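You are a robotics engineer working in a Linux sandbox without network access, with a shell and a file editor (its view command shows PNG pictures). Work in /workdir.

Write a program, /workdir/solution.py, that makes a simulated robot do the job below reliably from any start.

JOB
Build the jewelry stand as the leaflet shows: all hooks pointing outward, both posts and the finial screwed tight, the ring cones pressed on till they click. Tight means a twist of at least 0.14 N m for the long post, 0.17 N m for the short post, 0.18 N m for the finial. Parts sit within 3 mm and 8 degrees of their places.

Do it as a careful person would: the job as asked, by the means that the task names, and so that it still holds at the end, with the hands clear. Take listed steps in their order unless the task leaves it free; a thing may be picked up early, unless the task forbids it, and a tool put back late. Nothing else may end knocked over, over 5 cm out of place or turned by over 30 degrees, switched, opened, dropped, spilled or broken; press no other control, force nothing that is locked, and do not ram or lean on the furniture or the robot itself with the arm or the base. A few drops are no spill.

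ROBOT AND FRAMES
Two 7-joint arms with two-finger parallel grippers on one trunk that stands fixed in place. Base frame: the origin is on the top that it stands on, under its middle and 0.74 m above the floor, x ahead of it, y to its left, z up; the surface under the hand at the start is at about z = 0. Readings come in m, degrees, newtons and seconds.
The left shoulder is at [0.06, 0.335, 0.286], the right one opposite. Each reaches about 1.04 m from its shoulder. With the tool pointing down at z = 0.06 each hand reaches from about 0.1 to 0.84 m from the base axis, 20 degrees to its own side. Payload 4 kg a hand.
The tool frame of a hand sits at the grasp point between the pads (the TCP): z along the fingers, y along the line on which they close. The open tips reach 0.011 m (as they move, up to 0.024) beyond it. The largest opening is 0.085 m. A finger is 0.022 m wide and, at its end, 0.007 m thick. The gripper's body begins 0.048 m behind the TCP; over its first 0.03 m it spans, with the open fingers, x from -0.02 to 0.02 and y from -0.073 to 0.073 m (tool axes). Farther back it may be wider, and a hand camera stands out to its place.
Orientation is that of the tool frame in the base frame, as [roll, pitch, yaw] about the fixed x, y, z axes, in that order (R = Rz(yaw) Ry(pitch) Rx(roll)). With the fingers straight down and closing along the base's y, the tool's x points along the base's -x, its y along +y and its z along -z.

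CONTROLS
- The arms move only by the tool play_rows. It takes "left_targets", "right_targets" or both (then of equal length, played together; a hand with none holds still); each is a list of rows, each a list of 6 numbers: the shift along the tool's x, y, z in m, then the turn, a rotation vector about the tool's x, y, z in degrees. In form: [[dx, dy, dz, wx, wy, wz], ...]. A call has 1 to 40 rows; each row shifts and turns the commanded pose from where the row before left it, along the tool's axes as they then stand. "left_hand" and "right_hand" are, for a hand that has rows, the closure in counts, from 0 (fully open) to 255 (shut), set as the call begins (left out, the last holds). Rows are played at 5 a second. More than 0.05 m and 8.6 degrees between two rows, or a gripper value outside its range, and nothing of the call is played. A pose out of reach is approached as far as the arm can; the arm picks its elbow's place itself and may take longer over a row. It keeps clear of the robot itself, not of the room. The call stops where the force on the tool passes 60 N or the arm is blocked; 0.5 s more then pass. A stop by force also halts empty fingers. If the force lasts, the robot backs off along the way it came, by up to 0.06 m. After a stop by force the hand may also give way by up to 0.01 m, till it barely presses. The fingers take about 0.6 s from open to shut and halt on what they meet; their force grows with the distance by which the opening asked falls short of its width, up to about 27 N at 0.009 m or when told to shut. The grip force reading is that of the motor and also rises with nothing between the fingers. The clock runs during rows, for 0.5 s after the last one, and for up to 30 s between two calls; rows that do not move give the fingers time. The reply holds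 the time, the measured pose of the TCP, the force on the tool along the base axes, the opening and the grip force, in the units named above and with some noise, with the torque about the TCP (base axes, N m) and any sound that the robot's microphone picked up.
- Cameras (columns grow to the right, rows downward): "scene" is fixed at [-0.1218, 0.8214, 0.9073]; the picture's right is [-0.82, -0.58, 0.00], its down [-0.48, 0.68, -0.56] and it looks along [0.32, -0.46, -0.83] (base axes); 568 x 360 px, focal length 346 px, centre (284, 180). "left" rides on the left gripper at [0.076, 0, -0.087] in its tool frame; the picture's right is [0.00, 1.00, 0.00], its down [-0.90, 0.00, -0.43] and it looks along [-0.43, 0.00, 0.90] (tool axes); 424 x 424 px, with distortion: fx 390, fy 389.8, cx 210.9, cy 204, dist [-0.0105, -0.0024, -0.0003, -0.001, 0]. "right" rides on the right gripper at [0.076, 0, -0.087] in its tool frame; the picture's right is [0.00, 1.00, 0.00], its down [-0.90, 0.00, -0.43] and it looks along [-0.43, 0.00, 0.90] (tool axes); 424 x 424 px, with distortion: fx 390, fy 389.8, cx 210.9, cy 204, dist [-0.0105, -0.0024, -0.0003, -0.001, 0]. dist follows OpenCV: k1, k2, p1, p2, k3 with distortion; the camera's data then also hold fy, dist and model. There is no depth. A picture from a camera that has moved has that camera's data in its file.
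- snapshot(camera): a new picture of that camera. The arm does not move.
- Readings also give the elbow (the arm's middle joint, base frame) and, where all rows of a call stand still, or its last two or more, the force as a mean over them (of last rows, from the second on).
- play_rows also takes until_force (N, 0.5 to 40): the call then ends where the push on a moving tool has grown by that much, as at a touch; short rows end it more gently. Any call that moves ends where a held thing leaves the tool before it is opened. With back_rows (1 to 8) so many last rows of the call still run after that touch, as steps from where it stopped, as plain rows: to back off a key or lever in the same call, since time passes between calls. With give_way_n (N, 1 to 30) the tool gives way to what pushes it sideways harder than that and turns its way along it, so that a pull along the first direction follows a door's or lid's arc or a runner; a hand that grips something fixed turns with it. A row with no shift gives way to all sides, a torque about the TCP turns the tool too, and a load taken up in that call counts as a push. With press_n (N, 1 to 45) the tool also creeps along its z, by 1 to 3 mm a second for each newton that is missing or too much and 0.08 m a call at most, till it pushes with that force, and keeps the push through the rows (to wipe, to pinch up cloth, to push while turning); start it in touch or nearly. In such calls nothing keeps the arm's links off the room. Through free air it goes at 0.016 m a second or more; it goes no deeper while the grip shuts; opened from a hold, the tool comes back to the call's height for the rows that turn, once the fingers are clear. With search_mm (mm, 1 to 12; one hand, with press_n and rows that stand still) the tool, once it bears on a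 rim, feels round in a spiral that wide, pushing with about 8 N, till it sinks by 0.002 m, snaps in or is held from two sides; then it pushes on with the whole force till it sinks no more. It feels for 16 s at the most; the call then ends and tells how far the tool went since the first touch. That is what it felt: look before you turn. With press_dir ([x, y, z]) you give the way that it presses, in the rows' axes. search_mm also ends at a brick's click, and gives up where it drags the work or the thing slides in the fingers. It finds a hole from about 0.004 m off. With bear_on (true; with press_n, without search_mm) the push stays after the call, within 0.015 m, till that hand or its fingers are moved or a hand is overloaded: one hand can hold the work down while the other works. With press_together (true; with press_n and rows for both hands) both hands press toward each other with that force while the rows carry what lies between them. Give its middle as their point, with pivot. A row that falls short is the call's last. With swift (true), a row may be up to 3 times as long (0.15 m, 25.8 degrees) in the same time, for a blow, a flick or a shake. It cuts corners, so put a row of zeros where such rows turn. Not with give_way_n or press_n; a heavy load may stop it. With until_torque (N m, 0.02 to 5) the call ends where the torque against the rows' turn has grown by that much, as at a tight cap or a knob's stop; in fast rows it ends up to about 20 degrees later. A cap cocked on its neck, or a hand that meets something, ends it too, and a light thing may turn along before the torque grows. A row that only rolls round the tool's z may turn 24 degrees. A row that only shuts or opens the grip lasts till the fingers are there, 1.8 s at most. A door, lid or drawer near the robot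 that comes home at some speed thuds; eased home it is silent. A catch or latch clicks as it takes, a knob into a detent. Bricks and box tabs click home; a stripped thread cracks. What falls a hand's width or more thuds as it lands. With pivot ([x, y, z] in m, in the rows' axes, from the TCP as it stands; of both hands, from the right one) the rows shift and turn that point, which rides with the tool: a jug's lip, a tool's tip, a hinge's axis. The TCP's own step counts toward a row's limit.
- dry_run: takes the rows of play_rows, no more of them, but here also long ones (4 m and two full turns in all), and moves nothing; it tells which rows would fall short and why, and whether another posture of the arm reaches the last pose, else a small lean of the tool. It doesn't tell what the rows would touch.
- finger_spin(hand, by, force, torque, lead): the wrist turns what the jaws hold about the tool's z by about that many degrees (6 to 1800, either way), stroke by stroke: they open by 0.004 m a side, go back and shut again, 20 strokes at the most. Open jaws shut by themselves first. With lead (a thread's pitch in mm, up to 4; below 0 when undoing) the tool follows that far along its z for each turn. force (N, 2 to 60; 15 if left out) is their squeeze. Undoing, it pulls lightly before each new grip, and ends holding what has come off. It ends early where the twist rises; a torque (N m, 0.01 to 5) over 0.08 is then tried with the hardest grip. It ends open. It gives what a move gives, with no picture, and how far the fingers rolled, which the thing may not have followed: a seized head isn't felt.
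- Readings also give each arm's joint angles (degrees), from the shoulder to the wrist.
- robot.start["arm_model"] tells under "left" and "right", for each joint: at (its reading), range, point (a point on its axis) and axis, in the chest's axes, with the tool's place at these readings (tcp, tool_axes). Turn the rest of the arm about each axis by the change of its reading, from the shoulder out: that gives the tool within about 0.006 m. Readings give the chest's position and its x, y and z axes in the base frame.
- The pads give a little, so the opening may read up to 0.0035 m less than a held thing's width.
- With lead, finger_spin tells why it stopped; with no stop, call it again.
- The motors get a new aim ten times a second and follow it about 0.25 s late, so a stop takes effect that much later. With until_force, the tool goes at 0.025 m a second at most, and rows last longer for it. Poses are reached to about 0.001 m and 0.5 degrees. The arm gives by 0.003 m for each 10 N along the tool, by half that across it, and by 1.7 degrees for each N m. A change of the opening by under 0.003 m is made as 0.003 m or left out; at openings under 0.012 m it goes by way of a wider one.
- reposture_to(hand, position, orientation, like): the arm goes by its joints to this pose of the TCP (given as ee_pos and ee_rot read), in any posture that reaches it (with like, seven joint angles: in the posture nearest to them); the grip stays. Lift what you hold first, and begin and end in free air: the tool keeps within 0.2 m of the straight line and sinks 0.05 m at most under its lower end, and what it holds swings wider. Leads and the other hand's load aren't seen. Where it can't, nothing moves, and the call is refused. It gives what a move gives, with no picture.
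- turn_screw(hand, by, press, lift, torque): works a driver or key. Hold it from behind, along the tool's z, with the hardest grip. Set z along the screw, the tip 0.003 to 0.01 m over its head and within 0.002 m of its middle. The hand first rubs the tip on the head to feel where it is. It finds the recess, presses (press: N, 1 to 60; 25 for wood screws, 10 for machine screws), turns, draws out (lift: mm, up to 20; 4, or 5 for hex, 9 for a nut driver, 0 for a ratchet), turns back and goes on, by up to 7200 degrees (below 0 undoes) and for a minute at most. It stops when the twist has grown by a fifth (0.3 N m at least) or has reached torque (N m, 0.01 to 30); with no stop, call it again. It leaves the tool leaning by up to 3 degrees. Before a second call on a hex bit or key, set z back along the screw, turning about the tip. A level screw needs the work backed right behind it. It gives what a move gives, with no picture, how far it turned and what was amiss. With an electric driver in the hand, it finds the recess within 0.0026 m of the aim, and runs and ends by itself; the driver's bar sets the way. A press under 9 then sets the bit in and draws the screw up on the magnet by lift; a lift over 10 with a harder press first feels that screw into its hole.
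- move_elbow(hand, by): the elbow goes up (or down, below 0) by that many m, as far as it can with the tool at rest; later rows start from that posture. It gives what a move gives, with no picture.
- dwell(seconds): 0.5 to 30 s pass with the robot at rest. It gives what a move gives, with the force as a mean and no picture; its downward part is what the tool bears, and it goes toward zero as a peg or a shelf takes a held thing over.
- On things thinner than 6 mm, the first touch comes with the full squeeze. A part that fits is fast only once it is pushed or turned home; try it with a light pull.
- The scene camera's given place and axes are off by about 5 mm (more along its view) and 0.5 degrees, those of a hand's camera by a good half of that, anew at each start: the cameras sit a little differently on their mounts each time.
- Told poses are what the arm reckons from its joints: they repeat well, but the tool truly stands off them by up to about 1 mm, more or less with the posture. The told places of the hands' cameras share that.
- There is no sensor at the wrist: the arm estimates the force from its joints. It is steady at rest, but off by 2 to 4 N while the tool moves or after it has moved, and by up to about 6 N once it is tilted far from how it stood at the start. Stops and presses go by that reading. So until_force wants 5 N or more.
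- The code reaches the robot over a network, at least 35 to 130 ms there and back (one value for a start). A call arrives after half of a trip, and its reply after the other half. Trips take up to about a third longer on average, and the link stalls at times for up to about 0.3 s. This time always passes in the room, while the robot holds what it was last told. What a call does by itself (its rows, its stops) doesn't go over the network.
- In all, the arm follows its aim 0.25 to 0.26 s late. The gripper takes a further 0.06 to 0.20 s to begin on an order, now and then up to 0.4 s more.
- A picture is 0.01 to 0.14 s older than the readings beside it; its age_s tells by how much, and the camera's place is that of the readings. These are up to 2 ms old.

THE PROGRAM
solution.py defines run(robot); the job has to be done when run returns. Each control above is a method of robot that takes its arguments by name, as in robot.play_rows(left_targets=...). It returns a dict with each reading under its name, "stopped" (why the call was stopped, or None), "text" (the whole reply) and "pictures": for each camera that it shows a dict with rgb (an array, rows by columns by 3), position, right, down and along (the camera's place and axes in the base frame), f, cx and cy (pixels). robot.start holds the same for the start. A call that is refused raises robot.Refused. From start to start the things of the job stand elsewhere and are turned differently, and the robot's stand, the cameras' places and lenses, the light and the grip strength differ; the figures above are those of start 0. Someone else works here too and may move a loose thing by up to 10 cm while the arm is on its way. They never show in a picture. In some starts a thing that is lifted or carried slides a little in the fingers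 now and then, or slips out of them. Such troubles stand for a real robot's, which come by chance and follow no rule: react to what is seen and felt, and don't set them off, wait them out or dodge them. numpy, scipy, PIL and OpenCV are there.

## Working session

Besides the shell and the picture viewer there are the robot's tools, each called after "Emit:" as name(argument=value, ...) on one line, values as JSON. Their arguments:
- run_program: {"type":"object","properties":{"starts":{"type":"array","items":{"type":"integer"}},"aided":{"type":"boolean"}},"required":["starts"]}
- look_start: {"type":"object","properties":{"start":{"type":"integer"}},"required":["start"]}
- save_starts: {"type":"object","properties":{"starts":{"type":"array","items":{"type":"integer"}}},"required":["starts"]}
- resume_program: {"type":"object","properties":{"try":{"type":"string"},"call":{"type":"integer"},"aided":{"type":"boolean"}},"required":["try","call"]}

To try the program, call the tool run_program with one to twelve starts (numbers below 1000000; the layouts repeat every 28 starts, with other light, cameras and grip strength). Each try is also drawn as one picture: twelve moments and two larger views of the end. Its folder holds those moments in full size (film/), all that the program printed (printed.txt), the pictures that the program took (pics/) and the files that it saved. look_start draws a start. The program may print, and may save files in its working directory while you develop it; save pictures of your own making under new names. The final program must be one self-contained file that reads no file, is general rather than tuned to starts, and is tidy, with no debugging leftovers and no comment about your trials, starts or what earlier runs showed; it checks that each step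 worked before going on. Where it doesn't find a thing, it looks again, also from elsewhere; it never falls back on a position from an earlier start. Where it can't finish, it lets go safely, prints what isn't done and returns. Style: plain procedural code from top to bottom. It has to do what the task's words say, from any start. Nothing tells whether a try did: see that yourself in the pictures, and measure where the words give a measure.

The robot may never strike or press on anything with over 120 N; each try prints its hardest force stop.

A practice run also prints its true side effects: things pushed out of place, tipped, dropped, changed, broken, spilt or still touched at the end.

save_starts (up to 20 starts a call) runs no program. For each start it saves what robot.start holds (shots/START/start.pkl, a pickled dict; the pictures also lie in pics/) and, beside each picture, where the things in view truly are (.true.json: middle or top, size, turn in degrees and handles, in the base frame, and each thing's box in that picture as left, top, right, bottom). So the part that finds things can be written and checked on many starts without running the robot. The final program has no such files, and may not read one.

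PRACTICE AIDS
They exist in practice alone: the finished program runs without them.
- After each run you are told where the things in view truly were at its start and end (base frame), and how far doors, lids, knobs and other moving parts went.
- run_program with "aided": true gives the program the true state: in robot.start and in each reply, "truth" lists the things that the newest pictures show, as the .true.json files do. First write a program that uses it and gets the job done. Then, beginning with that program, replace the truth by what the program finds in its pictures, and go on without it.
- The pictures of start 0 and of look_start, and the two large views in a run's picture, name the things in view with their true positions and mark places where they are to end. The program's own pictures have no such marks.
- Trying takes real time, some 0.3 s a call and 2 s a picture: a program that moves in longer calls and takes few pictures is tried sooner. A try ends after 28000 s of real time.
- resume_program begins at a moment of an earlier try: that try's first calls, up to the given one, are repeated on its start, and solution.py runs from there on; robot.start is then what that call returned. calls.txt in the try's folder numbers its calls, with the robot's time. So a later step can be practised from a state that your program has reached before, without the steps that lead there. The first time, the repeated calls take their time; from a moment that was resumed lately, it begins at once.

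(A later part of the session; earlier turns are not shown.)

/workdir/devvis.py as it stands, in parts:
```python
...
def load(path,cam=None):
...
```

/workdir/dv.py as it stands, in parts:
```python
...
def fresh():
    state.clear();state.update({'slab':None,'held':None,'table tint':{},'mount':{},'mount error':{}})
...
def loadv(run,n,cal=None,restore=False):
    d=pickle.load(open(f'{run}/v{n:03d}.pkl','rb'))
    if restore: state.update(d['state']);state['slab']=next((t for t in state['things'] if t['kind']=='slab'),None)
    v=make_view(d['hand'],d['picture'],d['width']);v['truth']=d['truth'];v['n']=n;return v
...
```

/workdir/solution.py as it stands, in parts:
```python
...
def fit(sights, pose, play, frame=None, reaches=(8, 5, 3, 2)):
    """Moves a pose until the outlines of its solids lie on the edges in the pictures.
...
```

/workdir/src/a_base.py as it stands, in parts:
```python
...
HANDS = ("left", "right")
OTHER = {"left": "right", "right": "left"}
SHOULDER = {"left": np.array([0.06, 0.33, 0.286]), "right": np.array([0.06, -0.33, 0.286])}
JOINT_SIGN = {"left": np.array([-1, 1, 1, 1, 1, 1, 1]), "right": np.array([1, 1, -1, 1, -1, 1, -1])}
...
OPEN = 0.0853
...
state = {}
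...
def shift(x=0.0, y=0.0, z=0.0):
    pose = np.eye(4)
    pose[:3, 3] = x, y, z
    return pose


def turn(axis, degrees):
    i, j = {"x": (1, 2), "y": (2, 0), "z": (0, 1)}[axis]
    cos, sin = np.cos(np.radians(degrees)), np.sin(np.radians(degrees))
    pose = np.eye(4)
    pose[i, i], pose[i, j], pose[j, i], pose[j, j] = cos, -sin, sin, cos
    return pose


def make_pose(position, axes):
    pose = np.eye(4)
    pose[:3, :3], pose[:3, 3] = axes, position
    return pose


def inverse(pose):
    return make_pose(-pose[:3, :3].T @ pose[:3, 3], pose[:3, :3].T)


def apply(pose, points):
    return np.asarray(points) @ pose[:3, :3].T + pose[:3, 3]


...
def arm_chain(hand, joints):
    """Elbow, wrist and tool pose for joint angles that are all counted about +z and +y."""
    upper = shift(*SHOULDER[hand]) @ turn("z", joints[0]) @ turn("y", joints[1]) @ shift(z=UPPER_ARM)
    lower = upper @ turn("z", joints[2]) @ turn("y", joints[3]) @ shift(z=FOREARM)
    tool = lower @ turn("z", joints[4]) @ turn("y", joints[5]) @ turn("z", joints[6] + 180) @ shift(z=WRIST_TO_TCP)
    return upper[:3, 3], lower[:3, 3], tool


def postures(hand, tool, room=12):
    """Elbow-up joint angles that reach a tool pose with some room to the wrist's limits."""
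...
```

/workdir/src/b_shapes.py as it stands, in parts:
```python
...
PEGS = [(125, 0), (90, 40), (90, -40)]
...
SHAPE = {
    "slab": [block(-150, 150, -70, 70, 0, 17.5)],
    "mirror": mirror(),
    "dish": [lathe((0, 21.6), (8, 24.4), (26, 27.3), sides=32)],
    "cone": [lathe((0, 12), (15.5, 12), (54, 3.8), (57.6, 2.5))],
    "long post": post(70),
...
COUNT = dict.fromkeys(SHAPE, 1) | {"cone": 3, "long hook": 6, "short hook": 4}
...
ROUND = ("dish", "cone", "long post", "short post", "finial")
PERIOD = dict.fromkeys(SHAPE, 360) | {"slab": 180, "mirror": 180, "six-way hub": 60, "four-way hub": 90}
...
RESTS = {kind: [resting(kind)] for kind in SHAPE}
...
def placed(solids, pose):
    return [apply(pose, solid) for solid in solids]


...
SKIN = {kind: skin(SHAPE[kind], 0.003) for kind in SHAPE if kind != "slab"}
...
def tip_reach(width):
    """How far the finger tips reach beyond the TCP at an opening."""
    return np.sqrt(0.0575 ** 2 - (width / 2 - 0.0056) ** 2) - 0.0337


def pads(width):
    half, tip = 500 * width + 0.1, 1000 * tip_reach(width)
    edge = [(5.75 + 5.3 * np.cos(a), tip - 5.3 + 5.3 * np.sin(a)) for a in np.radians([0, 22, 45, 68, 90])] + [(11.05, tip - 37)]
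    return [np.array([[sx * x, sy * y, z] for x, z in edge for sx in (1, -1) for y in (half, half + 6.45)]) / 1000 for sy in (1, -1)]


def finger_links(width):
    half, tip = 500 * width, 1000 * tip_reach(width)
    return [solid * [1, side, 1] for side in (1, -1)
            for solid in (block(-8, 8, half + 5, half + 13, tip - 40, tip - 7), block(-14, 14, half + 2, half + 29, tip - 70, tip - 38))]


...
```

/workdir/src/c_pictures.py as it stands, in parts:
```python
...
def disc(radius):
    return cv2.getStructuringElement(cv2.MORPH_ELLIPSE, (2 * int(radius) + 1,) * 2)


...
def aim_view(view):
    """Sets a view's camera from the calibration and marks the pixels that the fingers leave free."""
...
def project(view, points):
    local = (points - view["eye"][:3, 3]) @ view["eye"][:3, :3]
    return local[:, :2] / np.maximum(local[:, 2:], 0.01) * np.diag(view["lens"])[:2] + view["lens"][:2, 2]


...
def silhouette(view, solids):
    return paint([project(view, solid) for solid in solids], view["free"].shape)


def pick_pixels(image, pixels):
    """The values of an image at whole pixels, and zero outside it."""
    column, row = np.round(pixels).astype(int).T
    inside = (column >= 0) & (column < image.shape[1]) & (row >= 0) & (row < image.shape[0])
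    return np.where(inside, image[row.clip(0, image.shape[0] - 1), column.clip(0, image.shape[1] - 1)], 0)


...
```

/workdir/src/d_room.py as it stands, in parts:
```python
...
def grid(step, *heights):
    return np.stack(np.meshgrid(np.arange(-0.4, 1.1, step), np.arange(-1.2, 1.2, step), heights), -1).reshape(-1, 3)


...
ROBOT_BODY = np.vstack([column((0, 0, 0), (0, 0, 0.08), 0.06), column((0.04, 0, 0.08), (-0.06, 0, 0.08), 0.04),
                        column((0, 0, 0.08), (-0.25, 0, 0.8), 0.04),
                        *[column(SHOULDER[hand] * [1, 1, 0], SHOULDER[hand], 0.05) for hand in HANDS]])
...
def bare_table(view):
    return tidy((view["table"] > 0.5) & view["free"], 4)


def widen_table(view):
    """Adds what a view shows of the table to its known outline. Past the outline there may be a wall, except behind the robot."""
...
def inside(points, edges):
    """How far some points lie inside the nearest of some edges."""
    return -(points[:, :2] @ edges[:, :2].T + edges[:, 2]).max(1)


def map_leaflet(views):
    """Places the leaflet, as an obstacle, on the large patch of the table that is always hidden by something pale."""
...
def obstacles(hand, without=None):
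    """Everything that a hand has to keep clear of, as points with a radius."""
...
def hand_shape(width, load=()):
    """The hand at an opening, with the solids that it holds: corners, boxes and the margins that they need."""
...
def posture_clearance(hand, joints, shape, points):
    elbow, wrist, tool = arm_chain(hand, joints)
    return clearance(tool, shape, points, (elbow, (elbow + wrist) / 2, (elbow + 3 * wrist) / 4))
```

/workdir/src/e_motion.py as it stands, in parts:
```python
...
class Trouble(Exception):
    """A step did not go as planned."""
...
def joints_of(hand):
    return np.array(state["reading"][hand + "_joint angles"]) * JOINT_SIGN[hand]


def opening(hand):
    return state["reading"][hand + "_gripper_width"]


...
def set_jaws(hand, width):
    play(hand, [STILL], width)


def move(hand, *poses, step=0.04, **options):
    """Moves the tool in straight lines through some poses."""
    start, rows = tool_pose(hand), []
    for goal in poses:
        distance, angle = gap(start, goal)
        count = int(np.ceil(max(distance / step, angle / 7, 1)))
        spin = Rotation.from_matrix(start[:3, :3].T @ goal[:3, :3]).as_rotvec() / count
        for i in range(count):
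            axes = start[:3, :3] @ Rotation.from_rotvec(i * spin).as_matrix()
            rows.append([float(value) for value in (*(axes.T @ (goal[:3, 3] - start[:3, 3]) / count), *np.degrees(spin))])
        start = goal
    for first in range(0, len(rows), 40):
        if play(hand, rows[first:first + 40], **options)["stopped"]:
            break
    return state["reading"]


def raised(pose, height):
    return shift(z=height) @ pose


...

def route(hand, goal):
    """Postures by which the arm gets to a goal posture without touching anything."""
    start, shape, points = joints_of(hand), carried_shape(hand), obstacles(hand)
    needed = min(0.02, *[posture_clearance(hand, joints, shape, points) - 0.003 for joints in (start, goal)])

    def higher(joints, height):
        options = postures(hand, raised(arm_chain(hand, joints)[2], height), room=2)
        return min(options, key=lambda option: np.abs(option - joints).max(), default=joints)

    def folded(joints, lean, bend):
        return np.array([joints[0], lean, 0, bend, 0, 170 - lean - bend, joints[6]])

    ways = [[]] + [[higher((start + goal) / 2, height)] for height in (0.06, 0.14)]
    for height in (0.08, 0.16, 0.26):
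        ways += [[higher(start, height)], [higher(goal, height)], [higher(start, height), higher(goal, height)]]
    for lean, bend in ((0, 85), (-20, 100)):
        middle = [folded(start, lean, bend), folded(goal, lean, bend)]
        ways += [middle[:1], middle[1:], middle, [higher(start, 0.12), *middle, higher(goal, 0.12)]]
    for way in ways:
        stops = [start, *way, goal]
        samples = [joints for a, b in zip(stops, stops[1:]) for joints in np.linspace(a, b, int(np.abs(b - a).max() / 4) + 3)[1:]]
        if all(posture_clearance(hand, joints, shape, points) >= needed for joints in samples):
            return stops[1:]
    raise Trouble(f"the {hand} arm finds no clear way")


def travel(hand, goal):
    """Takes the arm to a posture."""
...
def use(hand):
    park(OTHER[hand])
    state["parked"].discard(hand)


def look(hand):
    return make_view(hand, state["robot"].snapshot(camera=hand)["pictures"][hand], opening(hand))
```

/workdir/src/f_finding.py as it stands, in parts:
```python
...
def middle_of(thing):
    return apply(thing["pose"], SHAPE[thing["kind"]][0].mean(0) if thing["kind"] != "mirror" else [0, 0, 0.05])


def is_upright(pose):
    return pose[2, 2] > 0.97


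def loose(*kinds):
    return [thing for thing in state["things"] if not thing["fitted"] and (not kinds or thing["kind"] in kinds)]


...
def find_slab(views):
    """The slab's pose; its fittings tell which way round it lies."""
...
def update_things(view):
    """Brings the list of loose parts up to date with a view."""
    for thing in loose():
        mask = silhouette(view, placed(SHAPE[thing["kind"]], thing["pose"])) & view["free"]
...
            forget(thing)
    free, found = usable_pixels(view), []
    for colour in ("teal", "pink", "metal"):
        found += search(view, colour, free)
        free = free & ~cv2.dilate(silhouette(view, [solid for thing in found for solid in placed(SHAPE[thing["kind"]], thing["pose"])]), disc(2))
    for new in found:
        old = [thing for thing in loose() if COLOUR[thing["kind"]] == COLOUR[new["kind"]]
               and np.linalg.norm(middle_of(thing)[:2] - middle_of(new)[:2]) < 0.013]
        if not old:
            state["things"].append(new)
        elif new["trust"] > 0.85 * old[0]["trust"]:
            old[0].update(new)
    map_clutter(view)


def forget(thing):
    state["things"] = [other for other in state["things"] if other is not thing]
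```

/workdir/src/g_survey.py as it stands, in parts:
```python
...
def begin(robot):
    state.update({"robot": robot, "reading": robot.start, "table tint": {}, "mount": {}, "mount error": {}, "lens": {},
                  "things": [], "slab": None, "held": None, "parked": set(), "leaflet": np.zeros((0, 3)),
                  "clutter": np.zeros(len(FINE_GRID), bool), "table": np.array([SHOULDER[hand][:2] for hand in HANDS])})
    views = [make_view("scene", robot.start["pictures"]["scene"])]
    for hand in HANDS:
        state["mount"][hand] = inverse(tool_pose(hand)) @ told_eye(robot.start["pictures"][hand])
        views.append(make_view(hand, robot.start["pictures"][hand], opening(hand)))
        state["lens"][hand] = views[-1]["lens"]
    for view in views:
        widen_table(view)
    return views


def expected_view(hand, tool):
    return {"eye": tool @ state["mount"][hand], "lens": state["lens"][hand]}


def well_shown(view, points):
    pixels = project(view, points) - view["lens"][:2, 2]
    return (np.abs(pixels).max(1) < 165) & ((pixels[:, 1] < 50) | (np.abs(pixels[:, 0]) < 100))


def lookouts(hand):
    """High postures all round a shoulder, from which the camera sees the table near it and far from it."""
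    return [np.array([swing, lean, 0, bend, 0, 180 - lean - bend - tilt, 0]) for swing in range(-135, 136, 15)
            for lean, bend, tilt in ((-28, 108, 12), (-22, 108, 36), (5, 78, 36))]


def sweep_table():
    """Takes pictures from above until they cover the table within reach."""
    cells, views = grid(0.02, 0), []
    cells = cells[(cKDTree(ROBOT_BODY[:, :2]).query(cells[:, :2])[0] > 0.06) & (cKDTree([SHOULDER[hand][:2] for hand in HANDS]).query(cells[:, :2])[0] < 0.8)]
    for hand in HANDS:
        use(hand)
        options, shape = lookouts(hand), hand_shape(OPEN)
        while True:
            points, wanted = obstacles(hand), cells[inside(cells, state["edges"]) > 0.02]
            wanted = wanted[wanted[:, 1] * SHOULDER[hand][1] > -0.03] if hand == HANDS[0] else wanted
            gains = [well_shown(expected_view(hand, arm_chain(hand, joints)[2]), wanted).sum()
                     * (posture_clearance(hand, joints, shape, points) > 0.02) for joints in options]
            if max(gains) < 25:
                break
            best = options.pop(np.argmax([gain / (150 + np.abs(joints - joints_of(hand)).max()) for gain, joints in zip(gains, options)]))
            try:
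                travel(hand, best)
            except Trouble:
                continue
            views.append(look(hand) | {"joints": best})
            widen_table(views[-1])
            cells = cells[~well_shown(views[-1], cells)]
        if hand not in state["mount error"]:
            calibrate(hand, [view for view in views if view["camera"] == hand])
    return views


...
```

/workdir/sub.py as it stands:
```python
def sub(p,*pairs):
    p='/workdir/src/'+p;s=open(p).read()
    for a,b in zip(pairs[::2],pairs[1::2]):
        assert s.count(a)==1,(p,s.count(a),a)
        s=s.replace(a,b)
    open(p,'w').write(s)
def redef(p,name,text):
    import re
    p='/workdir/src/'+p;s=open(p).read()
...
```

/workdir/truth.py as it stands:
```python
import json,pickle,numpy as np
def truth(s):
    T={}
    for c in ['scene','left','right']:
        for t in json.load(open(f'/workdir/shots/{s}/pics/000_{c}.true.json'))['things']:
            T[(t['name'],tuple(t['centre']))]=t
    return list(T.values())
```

```bash
cd /workdir && python - <<'EOF'
from sub import *
sub('f_finding.py','''        mask = silhouette(view, placed(SHAPE[thing["kind"]], thing["pose"])) & view["free"]
        if thing is not state["held"] and mask.sum() > 40 and ((view["table"] + view["wood"]) * mask).sum() > 0.7 * mask.sum():
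            forget(thing)
''','''        pixels = project(view, apply(thing["pose"], SKIN[thing["kind"]]))
        empty = np.maximum(view["table"] + view["wood"], view["slab"] * (thing["kind"] != "short hook") * (1 - view[COLOUR[thing["kind"]]]))
        if pick_pixels(empty * view["free"], pixels).mean() > 0.7:
            forget(thing)
''','''if not thing["fitted"] and (not kinds''','''if not thing["fitted"] and thing is not state["held"]
            and (not kinds''')
redef('g_survey.py','calibrate','''
def look_at(spot, distance, hands=HANDS, row=-0.05):
    """Takes a picture of a spot from a side that has not been used lately. The row tells where in the picture it shall lie."""
    options = []
    for hand in hands:
        aim = apply(state["mount"][hand], [0, row * distance, distance])
        for yaw in range(0, 360, 20):
            for lean in (0, 12, -12, 24, -30):
                tool = shift(*spot) @ turn("z", yaw) @ turn("y", 180 + lean) @ shift(*-aim)
                eye = apply(tool, state["mount"][hand][:3, 3])
                stale = sum(np.linalg.norm(eye - earlier) < 0.4 * distance for earlier in state["eyes"][-6:])
                options += [(effort(hand, joints) + 4 * abs(lean - 40 * max(row, 0)) + 300 * stale, hand, joints, eye) for joints in postures(hand, tool)]
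    points, shape = {hand: obstacles(hand) for hand in hands}, hand_shape(OPEN)
    for _, hand, joints, eye in sorted(options, key=lambda option: option[0]):
        high = points[hand][points[hand][:, 2] > spot[2] + 0.06]
        blocked = (cKDTree(np.linspace(spot, eye, 20)).query(high[:, :3])[0] < high[:, 3] + 0.015).any()
        if not blocked and posture_clearance(hand, joints, shape, points[hand]) > 0.02:
            use(hand)
            travel(hand, joints)
            open_jaws(hand)
            state["eyes"].append(eye)
            return look(hand)
    raise Trouble("there is no place to look from")


def calibrate(hand, views):
    """Finds out how a camera truly sits, from the outline of its own fingers against bare table."""
    cells = grid(0.02, 0)
    bare = sum(pick_pixels(bare_table(view), project(view, cells)) for view in views) > 0
    reach = np.linalg.norm(cells[:, :2] - SHOULDER[hand][:2], axis=1)
    room = cKDTree(cells[~bare]).query(cells)[0] - np.maximum(reach - 0.55, 0)
    for _ in range(3):
        spot = cells[np.argmax(room)]
        room[np.linalg.norm(cells - spot, axis=1) < 0.1] = -1
        sights, view = [], look_at(spot, 0.42, [hand], row=0.3)
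        for width in (0.05, 0.015, None):
            view["eye"] = state["mount"][hand]
            background = cv2.dilate(bare_table(view), disc(40))
            sights.append((view, "finger", pads(view["width"]), background & ~silhouette(view, finger_links(view["width"]))))
            if width:
                set_jaws(hand, width)
                view = look(hand)
        set_jaws(hand, OPEN)
        tool, match, _ = fit(sights, np.eye(4), (4, 4, 4, 0.2, 0.2, 0.2), state["mount"][hand], (20, 14, 8, 4, 3, 2))
        if match > 0.8:
            break
    state["mount error"][hand] = inverse(state["mount"][hand]) @ inverse(tool) @ state["mount"][hand]
    return match


def survey(views):
    """Finds the slab, the leaflet and the parts."""
    for attempt in range(3):
        views += sweep_table(views, attempt)
        for view in views:
            aim_view(view)
        pose = find_slab(views)
        if pose is not None:
            break
    else:
        raise Trouble("the slab is nowhere to be seen")
    state["slab"] = {"kind": "slab", "pose": pose, "fitted": True}
    state["things"].append(state["slab"])
    map_leaflet(views)
    for view in views:
        aim_view(view)
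        update_things(view)
    check_doubtful_things()


def check_doubtful_things():
    """Takes a second look at parts that were poorly seen or of which there seem to be too many."""
    for _ in range(8):
        surplus = [kind for kind in SHAPE if sum(thing["kind"] == kind for thing in state["things"]) > COUNT[kind]]
        doubtful = [thing for thing in loose() if thing.get("looks", 0) < 2 and (thing["trust"] < 0.6 or thing["kind"] in surplus)]
        if not doubtful:
            break
        thing = min(doubtful, key=lambda other: other["trust"])
        thing["looks"] = thing.get("looks", 0) + 1
        trust = thing["trust"]
        update_things(look_at(middle_of(thing), 0.36))
        if thing["trust"] == trust and thing["kind"] in surplus and trust < 0.6:
            forget(thing)
''')
redef('g_survey.py','lookouts','''
def lookouts(attempt):
    """High postures all round a shoulder, from which the camera sees the table near it and far from it."""
    return [np.array([swing + 5 * attempt, lean + 6 * attempt, 0, bend - 6 * attempt, 0, 180 - lean - bend - tilt, 0])
            for swing in range(-135, 136, 15) for lean, bend, tilt in ((-28, 108, 12), (-22, 108, 36), (5, 78, 36))]
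''')
redef('g_survey.py','sweep_table','''
def sweep_table(earlier, attempt):
    """Takes pictures from above until they cover the table within reach; what was hidden gets a second picture."""
    cells, views = grid(0.02, 0), []
    reach = cKDTree([SHOULDER[hand][:2] for hand in HANDS]).query(cells[:, :2])[0]
    cells = cells[(reach < 0.8) & (cKDTree(ROBOT_BODY[:, :2]).query(cells[:, :2])[0] > 0.06)]
    need = np.ones(len(cells))
    for hand in HANDS:
        use(hand)
        open_jaws(hand)
        options, shape = lookouts(attempt), hand_shape(OPEN)
        while True:
            wanted = need * (inside(cells, state["edges"]) > 0.03) * (cells[:, 1] > -0.03 if hand == "left" else 1)
            points = obstacles(hand)
            gains = [wanted[well_shown(expected_view(hand, arm_chain(hand, joints)[2]), cells)].sum()
                     * (posture_clearance(hand, joints, shape, points) > 0.02) for joints in options]
            if max(gains) < 30:
                break
            best = options.pop(np.argmax([gain / (150 + effort(hand, joints)) for gain, joints in zip(gains, options)]))
            try:
                travel(hand, best)
            except Trouble:
                continue
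            views.append(look(hand))
            widen_table(views[-1])
            hidden = (pick_pixels(views[-1]["pale"], project(views[-1], cells)) > 0) & (need == 1)
            need = np.where(well_shown(views[-1], cells), 0.5 * hidden, need)
        if hand not in state["mount error"]:
            calibrate(hand, earlier + views)
    return views
''')
sub('g_survey.py','"things": [],','"things": [], "eyes": [],')
sub('e_motion.py','def move(','''def open_jaws(hand):
    if opening(hand) < OPEN - 0.002:
        set_jaws(hand, OPEN)


def move(''','def route(','''def effort(hand, joints):
    """How much it takes to get to a posture, in degrees of the joint that has farthest to go."""
    return np.abs(joints - joints_of(hand)).max() + 80 * (OTHER[hand] not in state["parked"])


def route(''')
EOF
cat > src/h_grasps.py <<'EOF'


# ---------------------------------------------------------------- grasps and plans

def grasps_at(tip, back, closing, width, fits, cost=0):
    """Both ways to take a part with the finger tips' middle at a point (in mm) and the hand lying back along a direction."""
    width, back = width / 1000, np.array(back, float)
    tools = [make_pose(np.array(tip) / 1000 + tip_reach(width) * back, np.array([np.cross(y, -back), y, -back]).T)
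             for y in (np.array(closing, float), -np.array(closing, float))]
    return [{"tool": tool, "width": width, "fits": fits, "cost": cost} for tool in tools]


def sin_cos(degrees):
    return np.sin(np.radians(degrees)), np.cos(np.radians(degrees))


def pad_dip(lean):
    """How far, in mm, a leaning pad's corner lies below the middle of its tip."""
    sin, cos = sin_cos(abs(lean))
    return 5.75 * sin + 5.3 * (1 - cos)


def grasps_from_above(height, width, yaws=(0,)):
    found = []
    for lean in (0, 15, -15, 30, -30):
        sin, cos = sin_cos(lean)
        for yaw in yaws:
            axes = turn("z", yaw)[:3, :3]
            found += grasps_at(axes @ [6 * sin, 0, height + pad_dip(lean)], axes @ [-sin, 0, cos], axes[:, 1], width, True, 4 * abs(lean))
    return found


def round_grasps(radius, height, tilt=90):
    """Straight from the top for fitting; aslant to stand the part up or to shift it."""
    found = grasps_at((0, 0, max(2.8, height - 2)), (0, 0, 1), (0, 1, 0), 2 * radius, True)
    for slant in (20, 38, 45, 52, 70, 90, 110):
        sin, cos = sin_cos(slant)
        tip = (min(6, radius - 2.5 - pad_dip(90 - slant) + (tilt - 90) / 10), 0, max(height, pad_dip(slant) + 2.5))
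        found += grasps_at(tip, (-sin, 0, cos), (0, 1, 0), 2 * radius, False)
    return found


def hook_grasps():
    """A lying hook is taken aslant by its block, clear of its rod, so that a quarter turn stands it up in the hand."""
    found = []
    for side in (1, -1):
        for slant in (45, 52, 38, 0, 20, -20):
            sin, cos = sin_cos(slant)
            found += grasps_at((0, side * 2.8 * cos, 9.6 + 2.8 * sin), (0, side * cos, sin), (1, 0, 0), 14, slant > 30, 2 * abs(slant - 45) * (slant > 30))
        for lean in (0, 25, -25):
            sin, cos = sin_cos(lean)
            found += grasps_at((0, side * (pad_dip(lean) - 4), 3.25), (sin, side * cos, 0), (0, 0, 1), 29.5, False, 30)
    for lean in (0, 20, -20):
        sin, cos = sin_cos(lean)
        found += grasps_at((0, 0, 5 + pad_dip(lean)), (sin, 0, cos), (0, 1, 0), 14, True, abs(lean))
    return found


GRASPS = {
    "mirror": grasps_from_above(54, 8),
    "dish": grasps_from_above(10, 54.6),
    "cone": round_grasps(12, 0, 101),
    "long post": round_grasps(12.2, 48),
    "short post": round_grasps(12.2, 20),
    "finial": round_grasps(13.3, 0),
    "six-way hub": grasps_from_above(11, 26, (0, 30, 60, 90, 120, 150)),
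    "four-way hub": grasps_from_above(11, 26, (0, 45, 90, 135)),
    "long hook": hook_grasps(),
    "short hook": hook_grasps(),
}
GAPE = 0.012
HOVER = 0.06


def alike(kind, pose, step=20):
    """The poses that a part cannot be told from."""
    if kind in ROUND and is_upright(pose):
        return [pose @ turn("z", yaw) for yaw in range(0, 360, step)]
    return [pose]


def access(hand, grasp, pose, points):
    """The posture from which a hand comes straight down on a grasp, the room that it has there and the cost; or None."""
    tool = pose @ grasp["tool"]
    if tool[2, 2] > -0.42 or abs(tool[2, 1]) > 0.3:
        return None
    above = postures(hand, raised(tool, HOVER))
    down = [joints for joints in postures(hand, tool) if above and np.abs(joints - above[0]).max() < 40]
    if not down:
        return None
    if "shape" not in grasp:
        grasp["shape"] = hand_shape(grasp["width"] + GAPE)
    room = posture_clearance(hand, down[0], grasp["shape"], points)
    if room < state["least room"] or posture_clearance(hand, above[0], hand_shape(OPEN), points) < 0.003:
        return None
    span = np.linalg.norm(arm_chain(hand, down[0])[1] - SHOULDER[hand])
    awkward = 5 * max(0, 25 - abs(down[0][5])) + 2 * max(0, abs(down[0][4]) - 90) + 3000 * max(0, span - 0.67, 0.3 - span)
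    return {"hand": hand, "grasp": grasp, "pose": pose, "joints": above[0], "cost": awkward + 20000 * max(0, 0.008 - room)}


def free_spots(thing):
    """Roomy places on the table, near the part or near the slab, where a part can be put down for a new grip."""
    cells, points = grid(0.02, 0), obstacles("left", thing)
    cells = cells[inside(cells, state["edges"]) > 0.09]
    room = cKDTree(points[points[:, 2] < 0.15, :2]).query(cells[:, :2])[0]
    detour = np.linalg.norm(cells - middle_of(thing), axis=1) + np.linalg.norm(cells - state["slab"]["pose"][:3, 3], axis=1)
    merit = np.where(room > (0.075 if "hub" in thing["kind"] or "long" in thing["kind"] else 0.05), np.minimum(room, 0.09) - 0.1 * detour, -9)
    spots = []
    while merit.max() > -9 and len(spots) < 16:
        spots.append(cells[np.argmax(merit)])
        merit[np.linalg.norm(cells - spots[-1], axis=1) < 0.1] = -9
    return spots


def plan(thing, goals):
    """The next pick and place on the way to one of the goal poses, with as few changes of grip as possible; or None."""
    kind, points = thing["kind"], {hand: obstacles(hand, thing) for hand in HANDS}
    holds = [(hand, grasp) for hand in HANDS for grasp in GRASPS[kind]]

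    def accesses(poses, chosen):
        return [way for pose in poses for hand, grasp in chosen for way in [access(hand, grasp, pose, points[hand])] if way]

    def same_hold(a, b):
        return a["hand"] == b["hand"] and a["grasp"] is b["grasp"]

    picks = accesses(alike(kind, thing["pose"]), holds)
    places = accesses([pose for goal in goals for pose in alike(kind, goal)], [hold for hold in holds if hold[1]["fits"]])
    rests = [rest for rest in RESTS[kind] if is_upright(rest) or not is_upright(thing["pose"])][:2]
    for regrips in range(3):
        pairs = [(pick, place) for pick in picks for place in places if same_hold(pick, place)]
        if pairs:
            costs = [effort(pick["hand"], pick["joints"]) + np.abs(pick["joints"] - place["joints"]).max()
                     + pick["cost"] + place["cost"] + pick["grasp"]["cost"] for pick, place in pairs]
            pick, place = pairs[np.argmin(costs)]
            return {"thing": thing, "pick": pick, "place": place, "final": regrips == 0, "cost": min(costs) + 600 * regrips}
        if not picks or not places:
            return None
        onward = [hold for hold in holds if any(hold[0] == place["hand"] and hold[1] is place["grasp"] for place in places)]
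        offered = [hold for hold in holds if any(hold[0] == pick["hand"] and hold[1] is pick["grasp"] for pick in picks)]
        places, useful = [], 0
        for spot in free_spots(thing):
            for rest in rests:
                upright = kind in ROUND and is_upright(rest)
                for yaw in [0] if upright else range(0, min(360, 2 * PERIOD[kind]), 30):
                    poses = alike(kind, shift(*spot) @ turn("z", yaw) @ rest, 30)
                    further = min([way["cost"] for way in accesses(poses, onward)], default=None)
                    if further is not None:
                        ways = [way | {"cost": way["cost"] + further} for way in accesses(poses, holds if regrips == 0 else offered)]
                        useful += sum(way["cost"] < 60 and any(same_hold(way, pick) for pick in picks) for way in ways)
                        places += ways
            if useful > 12 or len(places) > 400:
                break
    return None
EOF
cat > t4.py <<'EOF'
exec(open('dv.py').read())
def setup(s):
    run=f'runs/008_start{s}';fresh();state.update(pickle.load(open(run+'/end.pkl','rb')))
    if os.path.exists(f'tmp/w{s}.pkl'): state.update(pickle.load(open(f'tmp/w{s}.pkl','rb')))
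    else:
        state['slab']=None
        V=[loadv(run,n) for n in [n for n in pickle.load(open(run+'/survey.pkl','rb')) if n] or range(1,10)]
        state['slab']={'kind':'slab','pose':find_slab(V),'fitted':True};state['things']=[state['slab']];map_leaflet(V)
        for v in V: aim_view(v);update_things(v)
        pickle.dump(state,open(f'tmp/w{s}.pkl','wb'))
    for h in HANDS:
        state['reading'][h+'_joint angles']=np.array([np.sign(SHOULDER[h][1])*(90 if s!='13' or h=='left' else 130),-15,0,105,0,90,0])*JOINT_SIGN[h]
    state['parked']=set(HANDS);state['least room']=0.001
def goals_for(kind):
    S=state['slab']['pose']
    g={'mirror':[shift(-.1,.046,.018)@turn('z',a) for a in (0,180)],'dish':[shift(-.108,-.028,.018)],'cone':[shift(x/1000,y/1000,.018) for x,y in PEGS],
     'long post':[shift(z=.018)],'six-way hub':[shift(z=.088)@turn('z',a) for a in range(0,360,60)],'long hook':[turn('z',a)@shift(.04,0,.101) for a in range(0,360,60)],
     'short post':[shift(z=.114)],'four-way hub':[shift(z=.154)@turn('z',a) for a in range(0,360,90)],'short hook':[turn('z',a)@shift(.04,0,.167) for a in range(0,360,90)],'finial':[shift(z=.18)]}[kind]
    return [S@x for x in g]
if __name__=='__main__':
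  for s in sys.argv[1:]:
    setup(s);out=[];t0=time.time();tmax=0
    cnt={k:sum(t['kind']==k for t in state['things']) for k in SHAPE};print(s,{k:v for k,v in cnt.items() if v!=COUNT[k]})
    for kind in ['mirror','dish','cone','long post','six-way hub','long hook','short post','four-way hub','short hook','finial']:
        G=goals_for(kind);o='';todo=sorted(loose(kind),key=lambda t:-t['trust'])[:COUNT[kind]]
        while todo:
            t1=time.time();P=[p for p in [plan(t,G) for t in todo] if p];tmax=max(tmax,time.time()-t1)
            if not P: o+='X%d'%len(todo);break
            p=min(P,key=lambda p:p['cost']);t=p['thing'];t['pose']=p['place']['pose'];o+=p['pick']['hand'][0].upper() if p['final'] else p['pick']['hand'][0]
            if p['final']:
                t['fitted']=True;todo=[u for u in todo if u is not t]
                if COUNT[kind]>1: G=[g for g in G if np.linalg.norm(g[:3,3]-t['pose'][:3,3])>0.005]
            if len(o)>16:break
        out.append(kind[:1]+kind.split()[-1][:4]+':'+o)
    print('  ',' '.join(out),'%.0fs max %.1f'%(time.time()-t0,tmax),flush=True)
EOF
(timeout 500 python t4.py 0 1 2 4 5 8 > tmp/o1 2>&1 & timeout 500 python t4.py 11 13 15 18 22 25 > tmp/o2 2>&1; wait); cat tmp/o1 tmp/o2
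```

```text
0 {}
   mmirr:L ddish:L ccone:lLrrRX1 lpost:R shub:L lhook:RRLlRX2 spost:lL fhub:L shook:LLlLX1 ffini:lL 125s max 20.9
1 {}
   mmirr:L ddish:L ccone:lRlLX1 lpost:R shub:R lhook:RRrRrLX2 spost:lL fhub:L shook:LLLX1 ffini:X1 78s max 10.6
2 {}
   mmirr:L ddish:R ccone:rRrlLX1 lpost:R shub:R lhook:RRLlRlRX1 spost:lL fhub:L shook:LRRX1 ffini:rrR 131s max 15.7
4 {}
   mmirr:L ddish:L ccone:rRlrLX1 lpost:R shub:R lhook:RLLRrRX1 spost:rR fhub:L shook:LLLX1 ffini:lL 80s max 11.0
11 {}
   mmirr:R ddish:R ccone:llLX2 lpost:R shub:R lhook:RRrRrRlRX1 spost:lrR fhub:L shook:LRlRlR ffini:lrL 140s max 10.3
13 {'short post': 2}
   mmirr:L ddish:L ccone:llLrrRX1 lpost:L shub:L lhook:RRLlLlRlL spost:llL fhub:L shook:LLRX1 ffini:llL 104s max 15.2
15 {}
   mmirr:L ddish:L ccone:rRrrRllL lpost:R shub:R lhook:RRLRX2 spost:rL fhub:L shook:LLlLX1 ffini:lrL 138s max 19.9
```

```bash
cd /workdir && ls && cat build.sh sub.py && wc -l src/* && cat src/a_base.py src/b_shapes.py
```

```text
__pycache__
base0.py
build.sh
devvis.py
dv.py
mont.py
pics
runs
shots
solution.py
src
start0
sub.py
t1.py
t2.py
t3.py
t4.py
t5.py
t6.py
t7.py
t8.py
tmp
truth.py
#!/bin/bash
# build.sh [extra files...] -> solution.py
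cd /workdir && cat src/[a-z]_*.py "$@" > solution.py && python -m py_compile solution.py && wc -l solution.py
def sub(p,*pairs):
    p='/workdir/src/'+p;s=open(p).read()
    for a,b in zip(pairs[::2],pairs[1::2]):
        assert s.count(a)==1,(p,s.count(a),a)
        s=s.replace(a,b)
    open(p,'w').write(s)
def redef(p,name,text):
    import re
    p='/workdir/src/'+p;s=open(p).read()
    m=re.search(r'^def '+name+r'\(.*?(?=\n\n\n|\Z)',s,re.S|re.M);assert m,name
    t=text.strip('\n')
    s=(s[:m.start()]+t+s[m.end():]) if t else (s[:m.start()].rstrip('\n')+s[m.end():])
    open(p,'w').write(s.rstrip('\n')+'\n')
   36 src/DEV.py
   62 src/DEVOLD_motion.py
   17 src/T_survey.py
   90 src/a_base.py
  122 src/b_shapes.py
  174 src/c_pictures.py
  115 src/d_room.py
  129 src/e_motion.py
  138 src/f_finding.py
  146 src/g_survey.py
  153 src/h_grasps.py
 1182 total
import cv2
import numpy as np
from scipy.spatial import ConvexHull, cKDTree
from scipy.spatial.transform import Rotation

HANDS = ("left", "right")
OTHER = {"left": "right", "right": "left"}
SHOULDER = {"left": np.array([0.06, 0.33, 0.286]), "right": np.array([0.06, -0.33, 0.286])}
JOINT_SIGN = {"left": np.array([-1, 1, 1, 1, 1, 1, 1]), "right": np.array([1, 1, -1, 1, -1, 1, -1])}
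UPPER_ARM, FOREARM, WRIST_TO_TCP = 0.4208, 0.3144, 0.3095
OPEN = 0.0853
STILL = [0.0] * 6

state = {}


# ---------------------------------------------------------------- poses

def shift(x=0.0, y=0.0, z=0.0):
    pose = np.eye(4)
    pose[:3, 3] = x, y, z
    return pose


def turn(axis, degrees):
    i, j = {"x": (1, 2), "y": (2, 0), "z": (0, 1)}[axis]
    cos, sin = np.cos(np.radians(degrees)), np.sin(np.radians(degrees))
    pose = np.eye(4)
    pose[i, i], pose[i, j], pose[j, i], pose[j, j] = cos, -sin, sin, cos
    return pose


def make_pose(position, axes):
    pose = np.eye(4)
    pose[:3, :3], pose[:3, 3] = axes, position
    return pose


def inverse(pose):
    return make_pose(-pose[:3, :3].T @ pose[:3, 3], pose[:3, :3].T)


def apply(pose, points):
    return np.asarray(points) @ pose[:3, :3].T + pose[:3, 3]


def twist_pose(twist):
    return make_pose(twist[:3], Rotation.from_rotvec(twist[3:]).as_matrix())


def gap(a, b):
    """Distance in metres and angle in degrees between two poses."""
    cos = (np.trace(a[:3, :3].T @ b[:3, :3]) - 1) / 2
    return np.linalg.norm(a[:3, 3] - b[:3, 3]), np.degrees(np.arccos(np.clip(cos, -1, 1)))


def heading(vector):
    return np.degrees(np.arctan2(vector[1], vector[0]))


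def wrap(degrees, period=360):
    return (degrees + period / 2) % period - period / 2


# ---------------------------------------------------------------- arm kinematics

def arm_chain(hand, joints):
    """Elbow, wrist and tool pose for joint angles that are all counted about +z and +y."""
    upper = shift(*SHOULDER[hand]) @ turn("z", joints[0]) @ turn("y", joints[1]) @ shift(z=UPPER_ARM)
    lower = upper @ turn("z", joints[2]) @ turn("y", joints[3]) @ shift(z=FOREARM)
    tool = lower @ turn("z", joints[4]) @ turn("y", joints[5]) @ turn("z", joints[6] + 180) @ shift(z=WRIST_TO_TCP)
    return upper[:3, 3], lower[:3, 3], tool


def postures(hand, tool, room=12):
    """Elbow-up joint angles that reach a tool pose with some room to the wrist's limits."""
    reach = tool[:3, 3] - WRIST_TO_TCP * tool[:3, 2] - SHOULDER[hand]
    span = np.linalg.norm(reach)
    if not 0.252 < span < 0.727:
        return []
    bend = np.degrees(np.arccos((span ** 2 - UPPER_ARM ** 2 - FOREARM ** 2) / (2 * UPPER_ARM * FOREARM)))
    rise = np.degrees(np.arccos((span ** 2 + UPPER_ARM ** 2 - FOREARM ** 2) / (2 * UPPER_ARM * span)))
    swing, lean = heading(reach), np.degrees(np.arccos(reach[2] / span)) - rise
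    wrist = (turn("y", -lean - bend) @ turn("z", -swing) @ tool @ turn("z", 180))[:3, :3]
    roll, pitch, spin = heading(wrist[:2, 2]), np.degrees(np.arccos(np.clip(wrist[2, 2], -1, 1))), heading(wrist[2, :2] * [-1, 1])
    found = []
    for ends in ((roll, pitch, spin), (wrap(roll + 180), -pitch, wrap(spin + 180))):
        if abs(ends[0]) < 175 - room and abs(ends[1]) < 117 - room / 2 and abs(ends[2]) < 175 - room:
            found.append(np.array([swing, lean, 0, bend, *ends]))
    return sorted(found, key=lambda joints: abs(joints[4]))


# ---------------------------------------------------------------- shapes, as lists of convex solids given in millimetres

def block(x0, x1, y0, y1, z0, z1):
    return np.array([[x, y, z] for x in (x0, x1) for y in (y0, y1) for z in (z0, z1)]) / 1000


def lathe(*profile, at=(0, 0), sides=20):
    """A round solid from pairs of height and radius."""
    angles = np.arange(sides) * 2 * np.pi / sides
    return np.array([[at[0] + r * np.cos(a), at[1] + r * np.sin(a), z] for z, r in profile for a in angles]) / 1000


def wire(start, end, radius):
    run, rise = end[0] - start[0], end[1] - start[1]
    along = shift(start[0] / 1000, 0, start[1] / 1000) @ turn("y", heading([rise, run]))
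    return apply(along, lathe((0, radius), (np.hypot(run, rise), radius), sides=8))


def hook(bend):
    knob = lathe((20.2, 1), (21.5, 2.3), (23.9, 2.3), (25.2, 1), at=(bend + 6.45, 0), sides=8)
    return [block(-7, 7, -7, 7, 0, 18), block(-3.4, 3.4, -3.4, 3.4, -11.5, 0),
            wire((7, 9.6), (bend, 6.7), 1.3), wire((bend, 6.7), (bend + 6.45, 22.7), 1.3), knob]


def hub(ways):
    arm = [block(12, 33, -2.8, 2.8, 2.5, 8.7), block(32.65, 47.35, -7.35, 7.35, 0, 13)]
    return [lathe((0, 13), (26, 13))] + [apply(turn("z", 360 * i / ways), solid) for i in range(ways) for solid in arm]


def post(length):
    return [lathe((0, 12.2), (length, 12.2)), lathe((length, 3.75), (length + 38, 3.75), sides=12)]


def mirror():
    rim = [np.vstack([apply(turn("y", a), block(29.5, 32, -4, 4, 0, 0)) for a in (angle, angle + 15)]) + [0, 0, 0.05]
           for angle in range(0, 360, 15)]
    return rim + [block(-17, 17, -3, 3, 14, 20)]


SLAB_TOP = 0.018
PEGS = [(125, 0), (90, 40), (90, -40)]
RING, SLOT = (-108, -28), (-100, 46)
SHAPE = {
    "slab": [block(-150, 150, -70, 70, 0, 17.5)],
    "mirror": mirror(),
    "dish": [lathe((0, 21.6), (8, 24.4), (26, 27.3), sides=32)],
    "cone": [lathe((0, 12), (15.5, 12), (54, 3.8), (57.6, 2.5))],
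    "long post": post(70),
    "short post": post(40),
    "finial": [lathe((0, 13.3), (16, 13.3)), lathe((16, 9.9), (19.8, 6)), lathe((19.8, 6), (25.8, 9.9), (30.2, 8.3), (38.3, 1.7))],
    "six-way hub": hub(6),
    "four-way hub": hub(4),
    "long hook": hook(50),
    "short hook": hook(30),
}
FITTINGS = [lathe((18, 3.7), (30, 3.7)), lathe((18, 27), (24, 27), at=RING, sides=32),
            block(SLOT[0] - 20.5, SLOT[0] + 20.5, SLOT[1] - 7, SLOT[1] + 7, 18, 32),
            *[lathe((18, 2.75), (25, 2.75), at=peg, sides=12) for peg in PEGS]]
LEAFLET = [np.array([[x, y, z] for x, z in ((0, 0), (152, 260), (162, 260), (192, 0)) for y in (-216, 216)]) / 1000]
COUNT = dict.fromkeys(SHAPE, 1) | {"cone": 3, "long hook": 6, "short hook": 4}
COLOUR = dict.fromkeys(SHAPE, "metal") | {"slab": "marble", "dish": "teal", "cone": "pink"}
ROUND = ("dish", "cone", "long post", "short post", "finial")
PERIOD = dict.fromkeys(SHAPE, 360) | {"slab": 180, "mirror": 180, "six-way hub": 60, "four-way hub": 90}
LEAST_AREA = dict.fromkeys(SHAPE, 250) | {"slab": 15000, "dish": 700, "six-way hub": 1000, "four-way hub": 800, "long hook": 130, "short hook": 130}


def resting(kind, attitude=np.eye(4)):
    """The pose in which a part with this attitude lies on the table, with its main body over the origin."""
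    solids = [apply(attitude, solid) for solid in SHAPE[kind]]
    middle = np.vstack(solids).mean(0) if kind == "mirror" else solids[0].mean(0)
    return shift(-middle[0], -middle[1], -min(0 if kind == "mirror" else 1, np.vstack(solids)[:, 2].min())) @ attitude


RESTS = {kind: [resting(kind)] for kind in SHAPE}
for name, tilt in (("cone", 101), ("long post", 90), ("short post", 90), ("finial", 90)):
    RESTS[name].append(resting(name, turn("y", tilt)))
for name, tilt in (("long hook", 20), ("short hook", 32)):
    RESTS[name] = [resting(name, attitude) for attitude in (turn("x", 90), turn("x", -90), turn("y", tilt))]


def placed(solids, pose):
    return [apply(pose, solid) for solid in solids]


def skin(solids, spacing):
    """Points all over the surface of some solids."""
    points = []
    for solid in solids:
        for a, b, c in solid[ConvexHull(solid, qhull_options="QJ").simplices]:
            steps = np.linspace(0, 1, int(max(np.linalg.norm([b - a, c - a, c - b], axis=1)) / spacing) + 2)
            u, v = np.meshgrid(steps, steps)
            inside = u + v < 1.0001
            points.append(a + np.outer(u[inside], b - a) + np.outer(v[inside], c - a))
    points = np.vstack(points)
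    return points[np.unique(np.round(points / spacing), axis=0, return_index=True)[1]]


SKIN = {kind: skin(SHAPE[kind], 0.003) for kind in SHAPE if kind != "slab"}
SKIN["slab"] = np.vstack([skin(SHAPE["slab"], 0.008), skin(FITTINGS, 0.004)])


def tip_reach(width):
    """How far the finger tips reach beyond the TCP at an opening."""
    return np.sqrt(0.0575 ** 2 - (width / 2 - 0.0056) ** 2) - 0.0337


def pads(width):
    half, tip = 500 * width + 0.1, 1000 * tip_reach(width)
    edge = [(5.75 + 5.3 * np.cos(a), tip - 5.3 + 5.3 * np.sin(a)) for a in np.radians([0, 22, 45, 68, 90])] + [(11.05, tip - 37)]
    return [np.array([[sx * x, sy * y, z] for x, z in edge for sx in (1, -1) for y in (half, half + 6.45)]) / 1000 for sy in (1, -1)]


def finger_links(width):
    half, tip = 500 * width, 1000 * tip_reach(width)
    return [solid * [1, side, 1] for side in (1, -1)
            for solid in (block(-8, 8, half + 5, half + 13, tip - 40, tip - 7), block(-14, 14, half + 2, half + 29, tip - 70, tip - 38))]


HAND_BODY = [block(-20, 20, -74, 74, -105, -48), block(-38, 38, -38, 38, -140, -85), block(20, 100, -18, 18, -125, -86),
             block(-57, -20, -25, 25, -128, -86), block(-46, 81, -46, 46, -178, -136), block(-46, 46, -46, 46, -350, -178)]
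```

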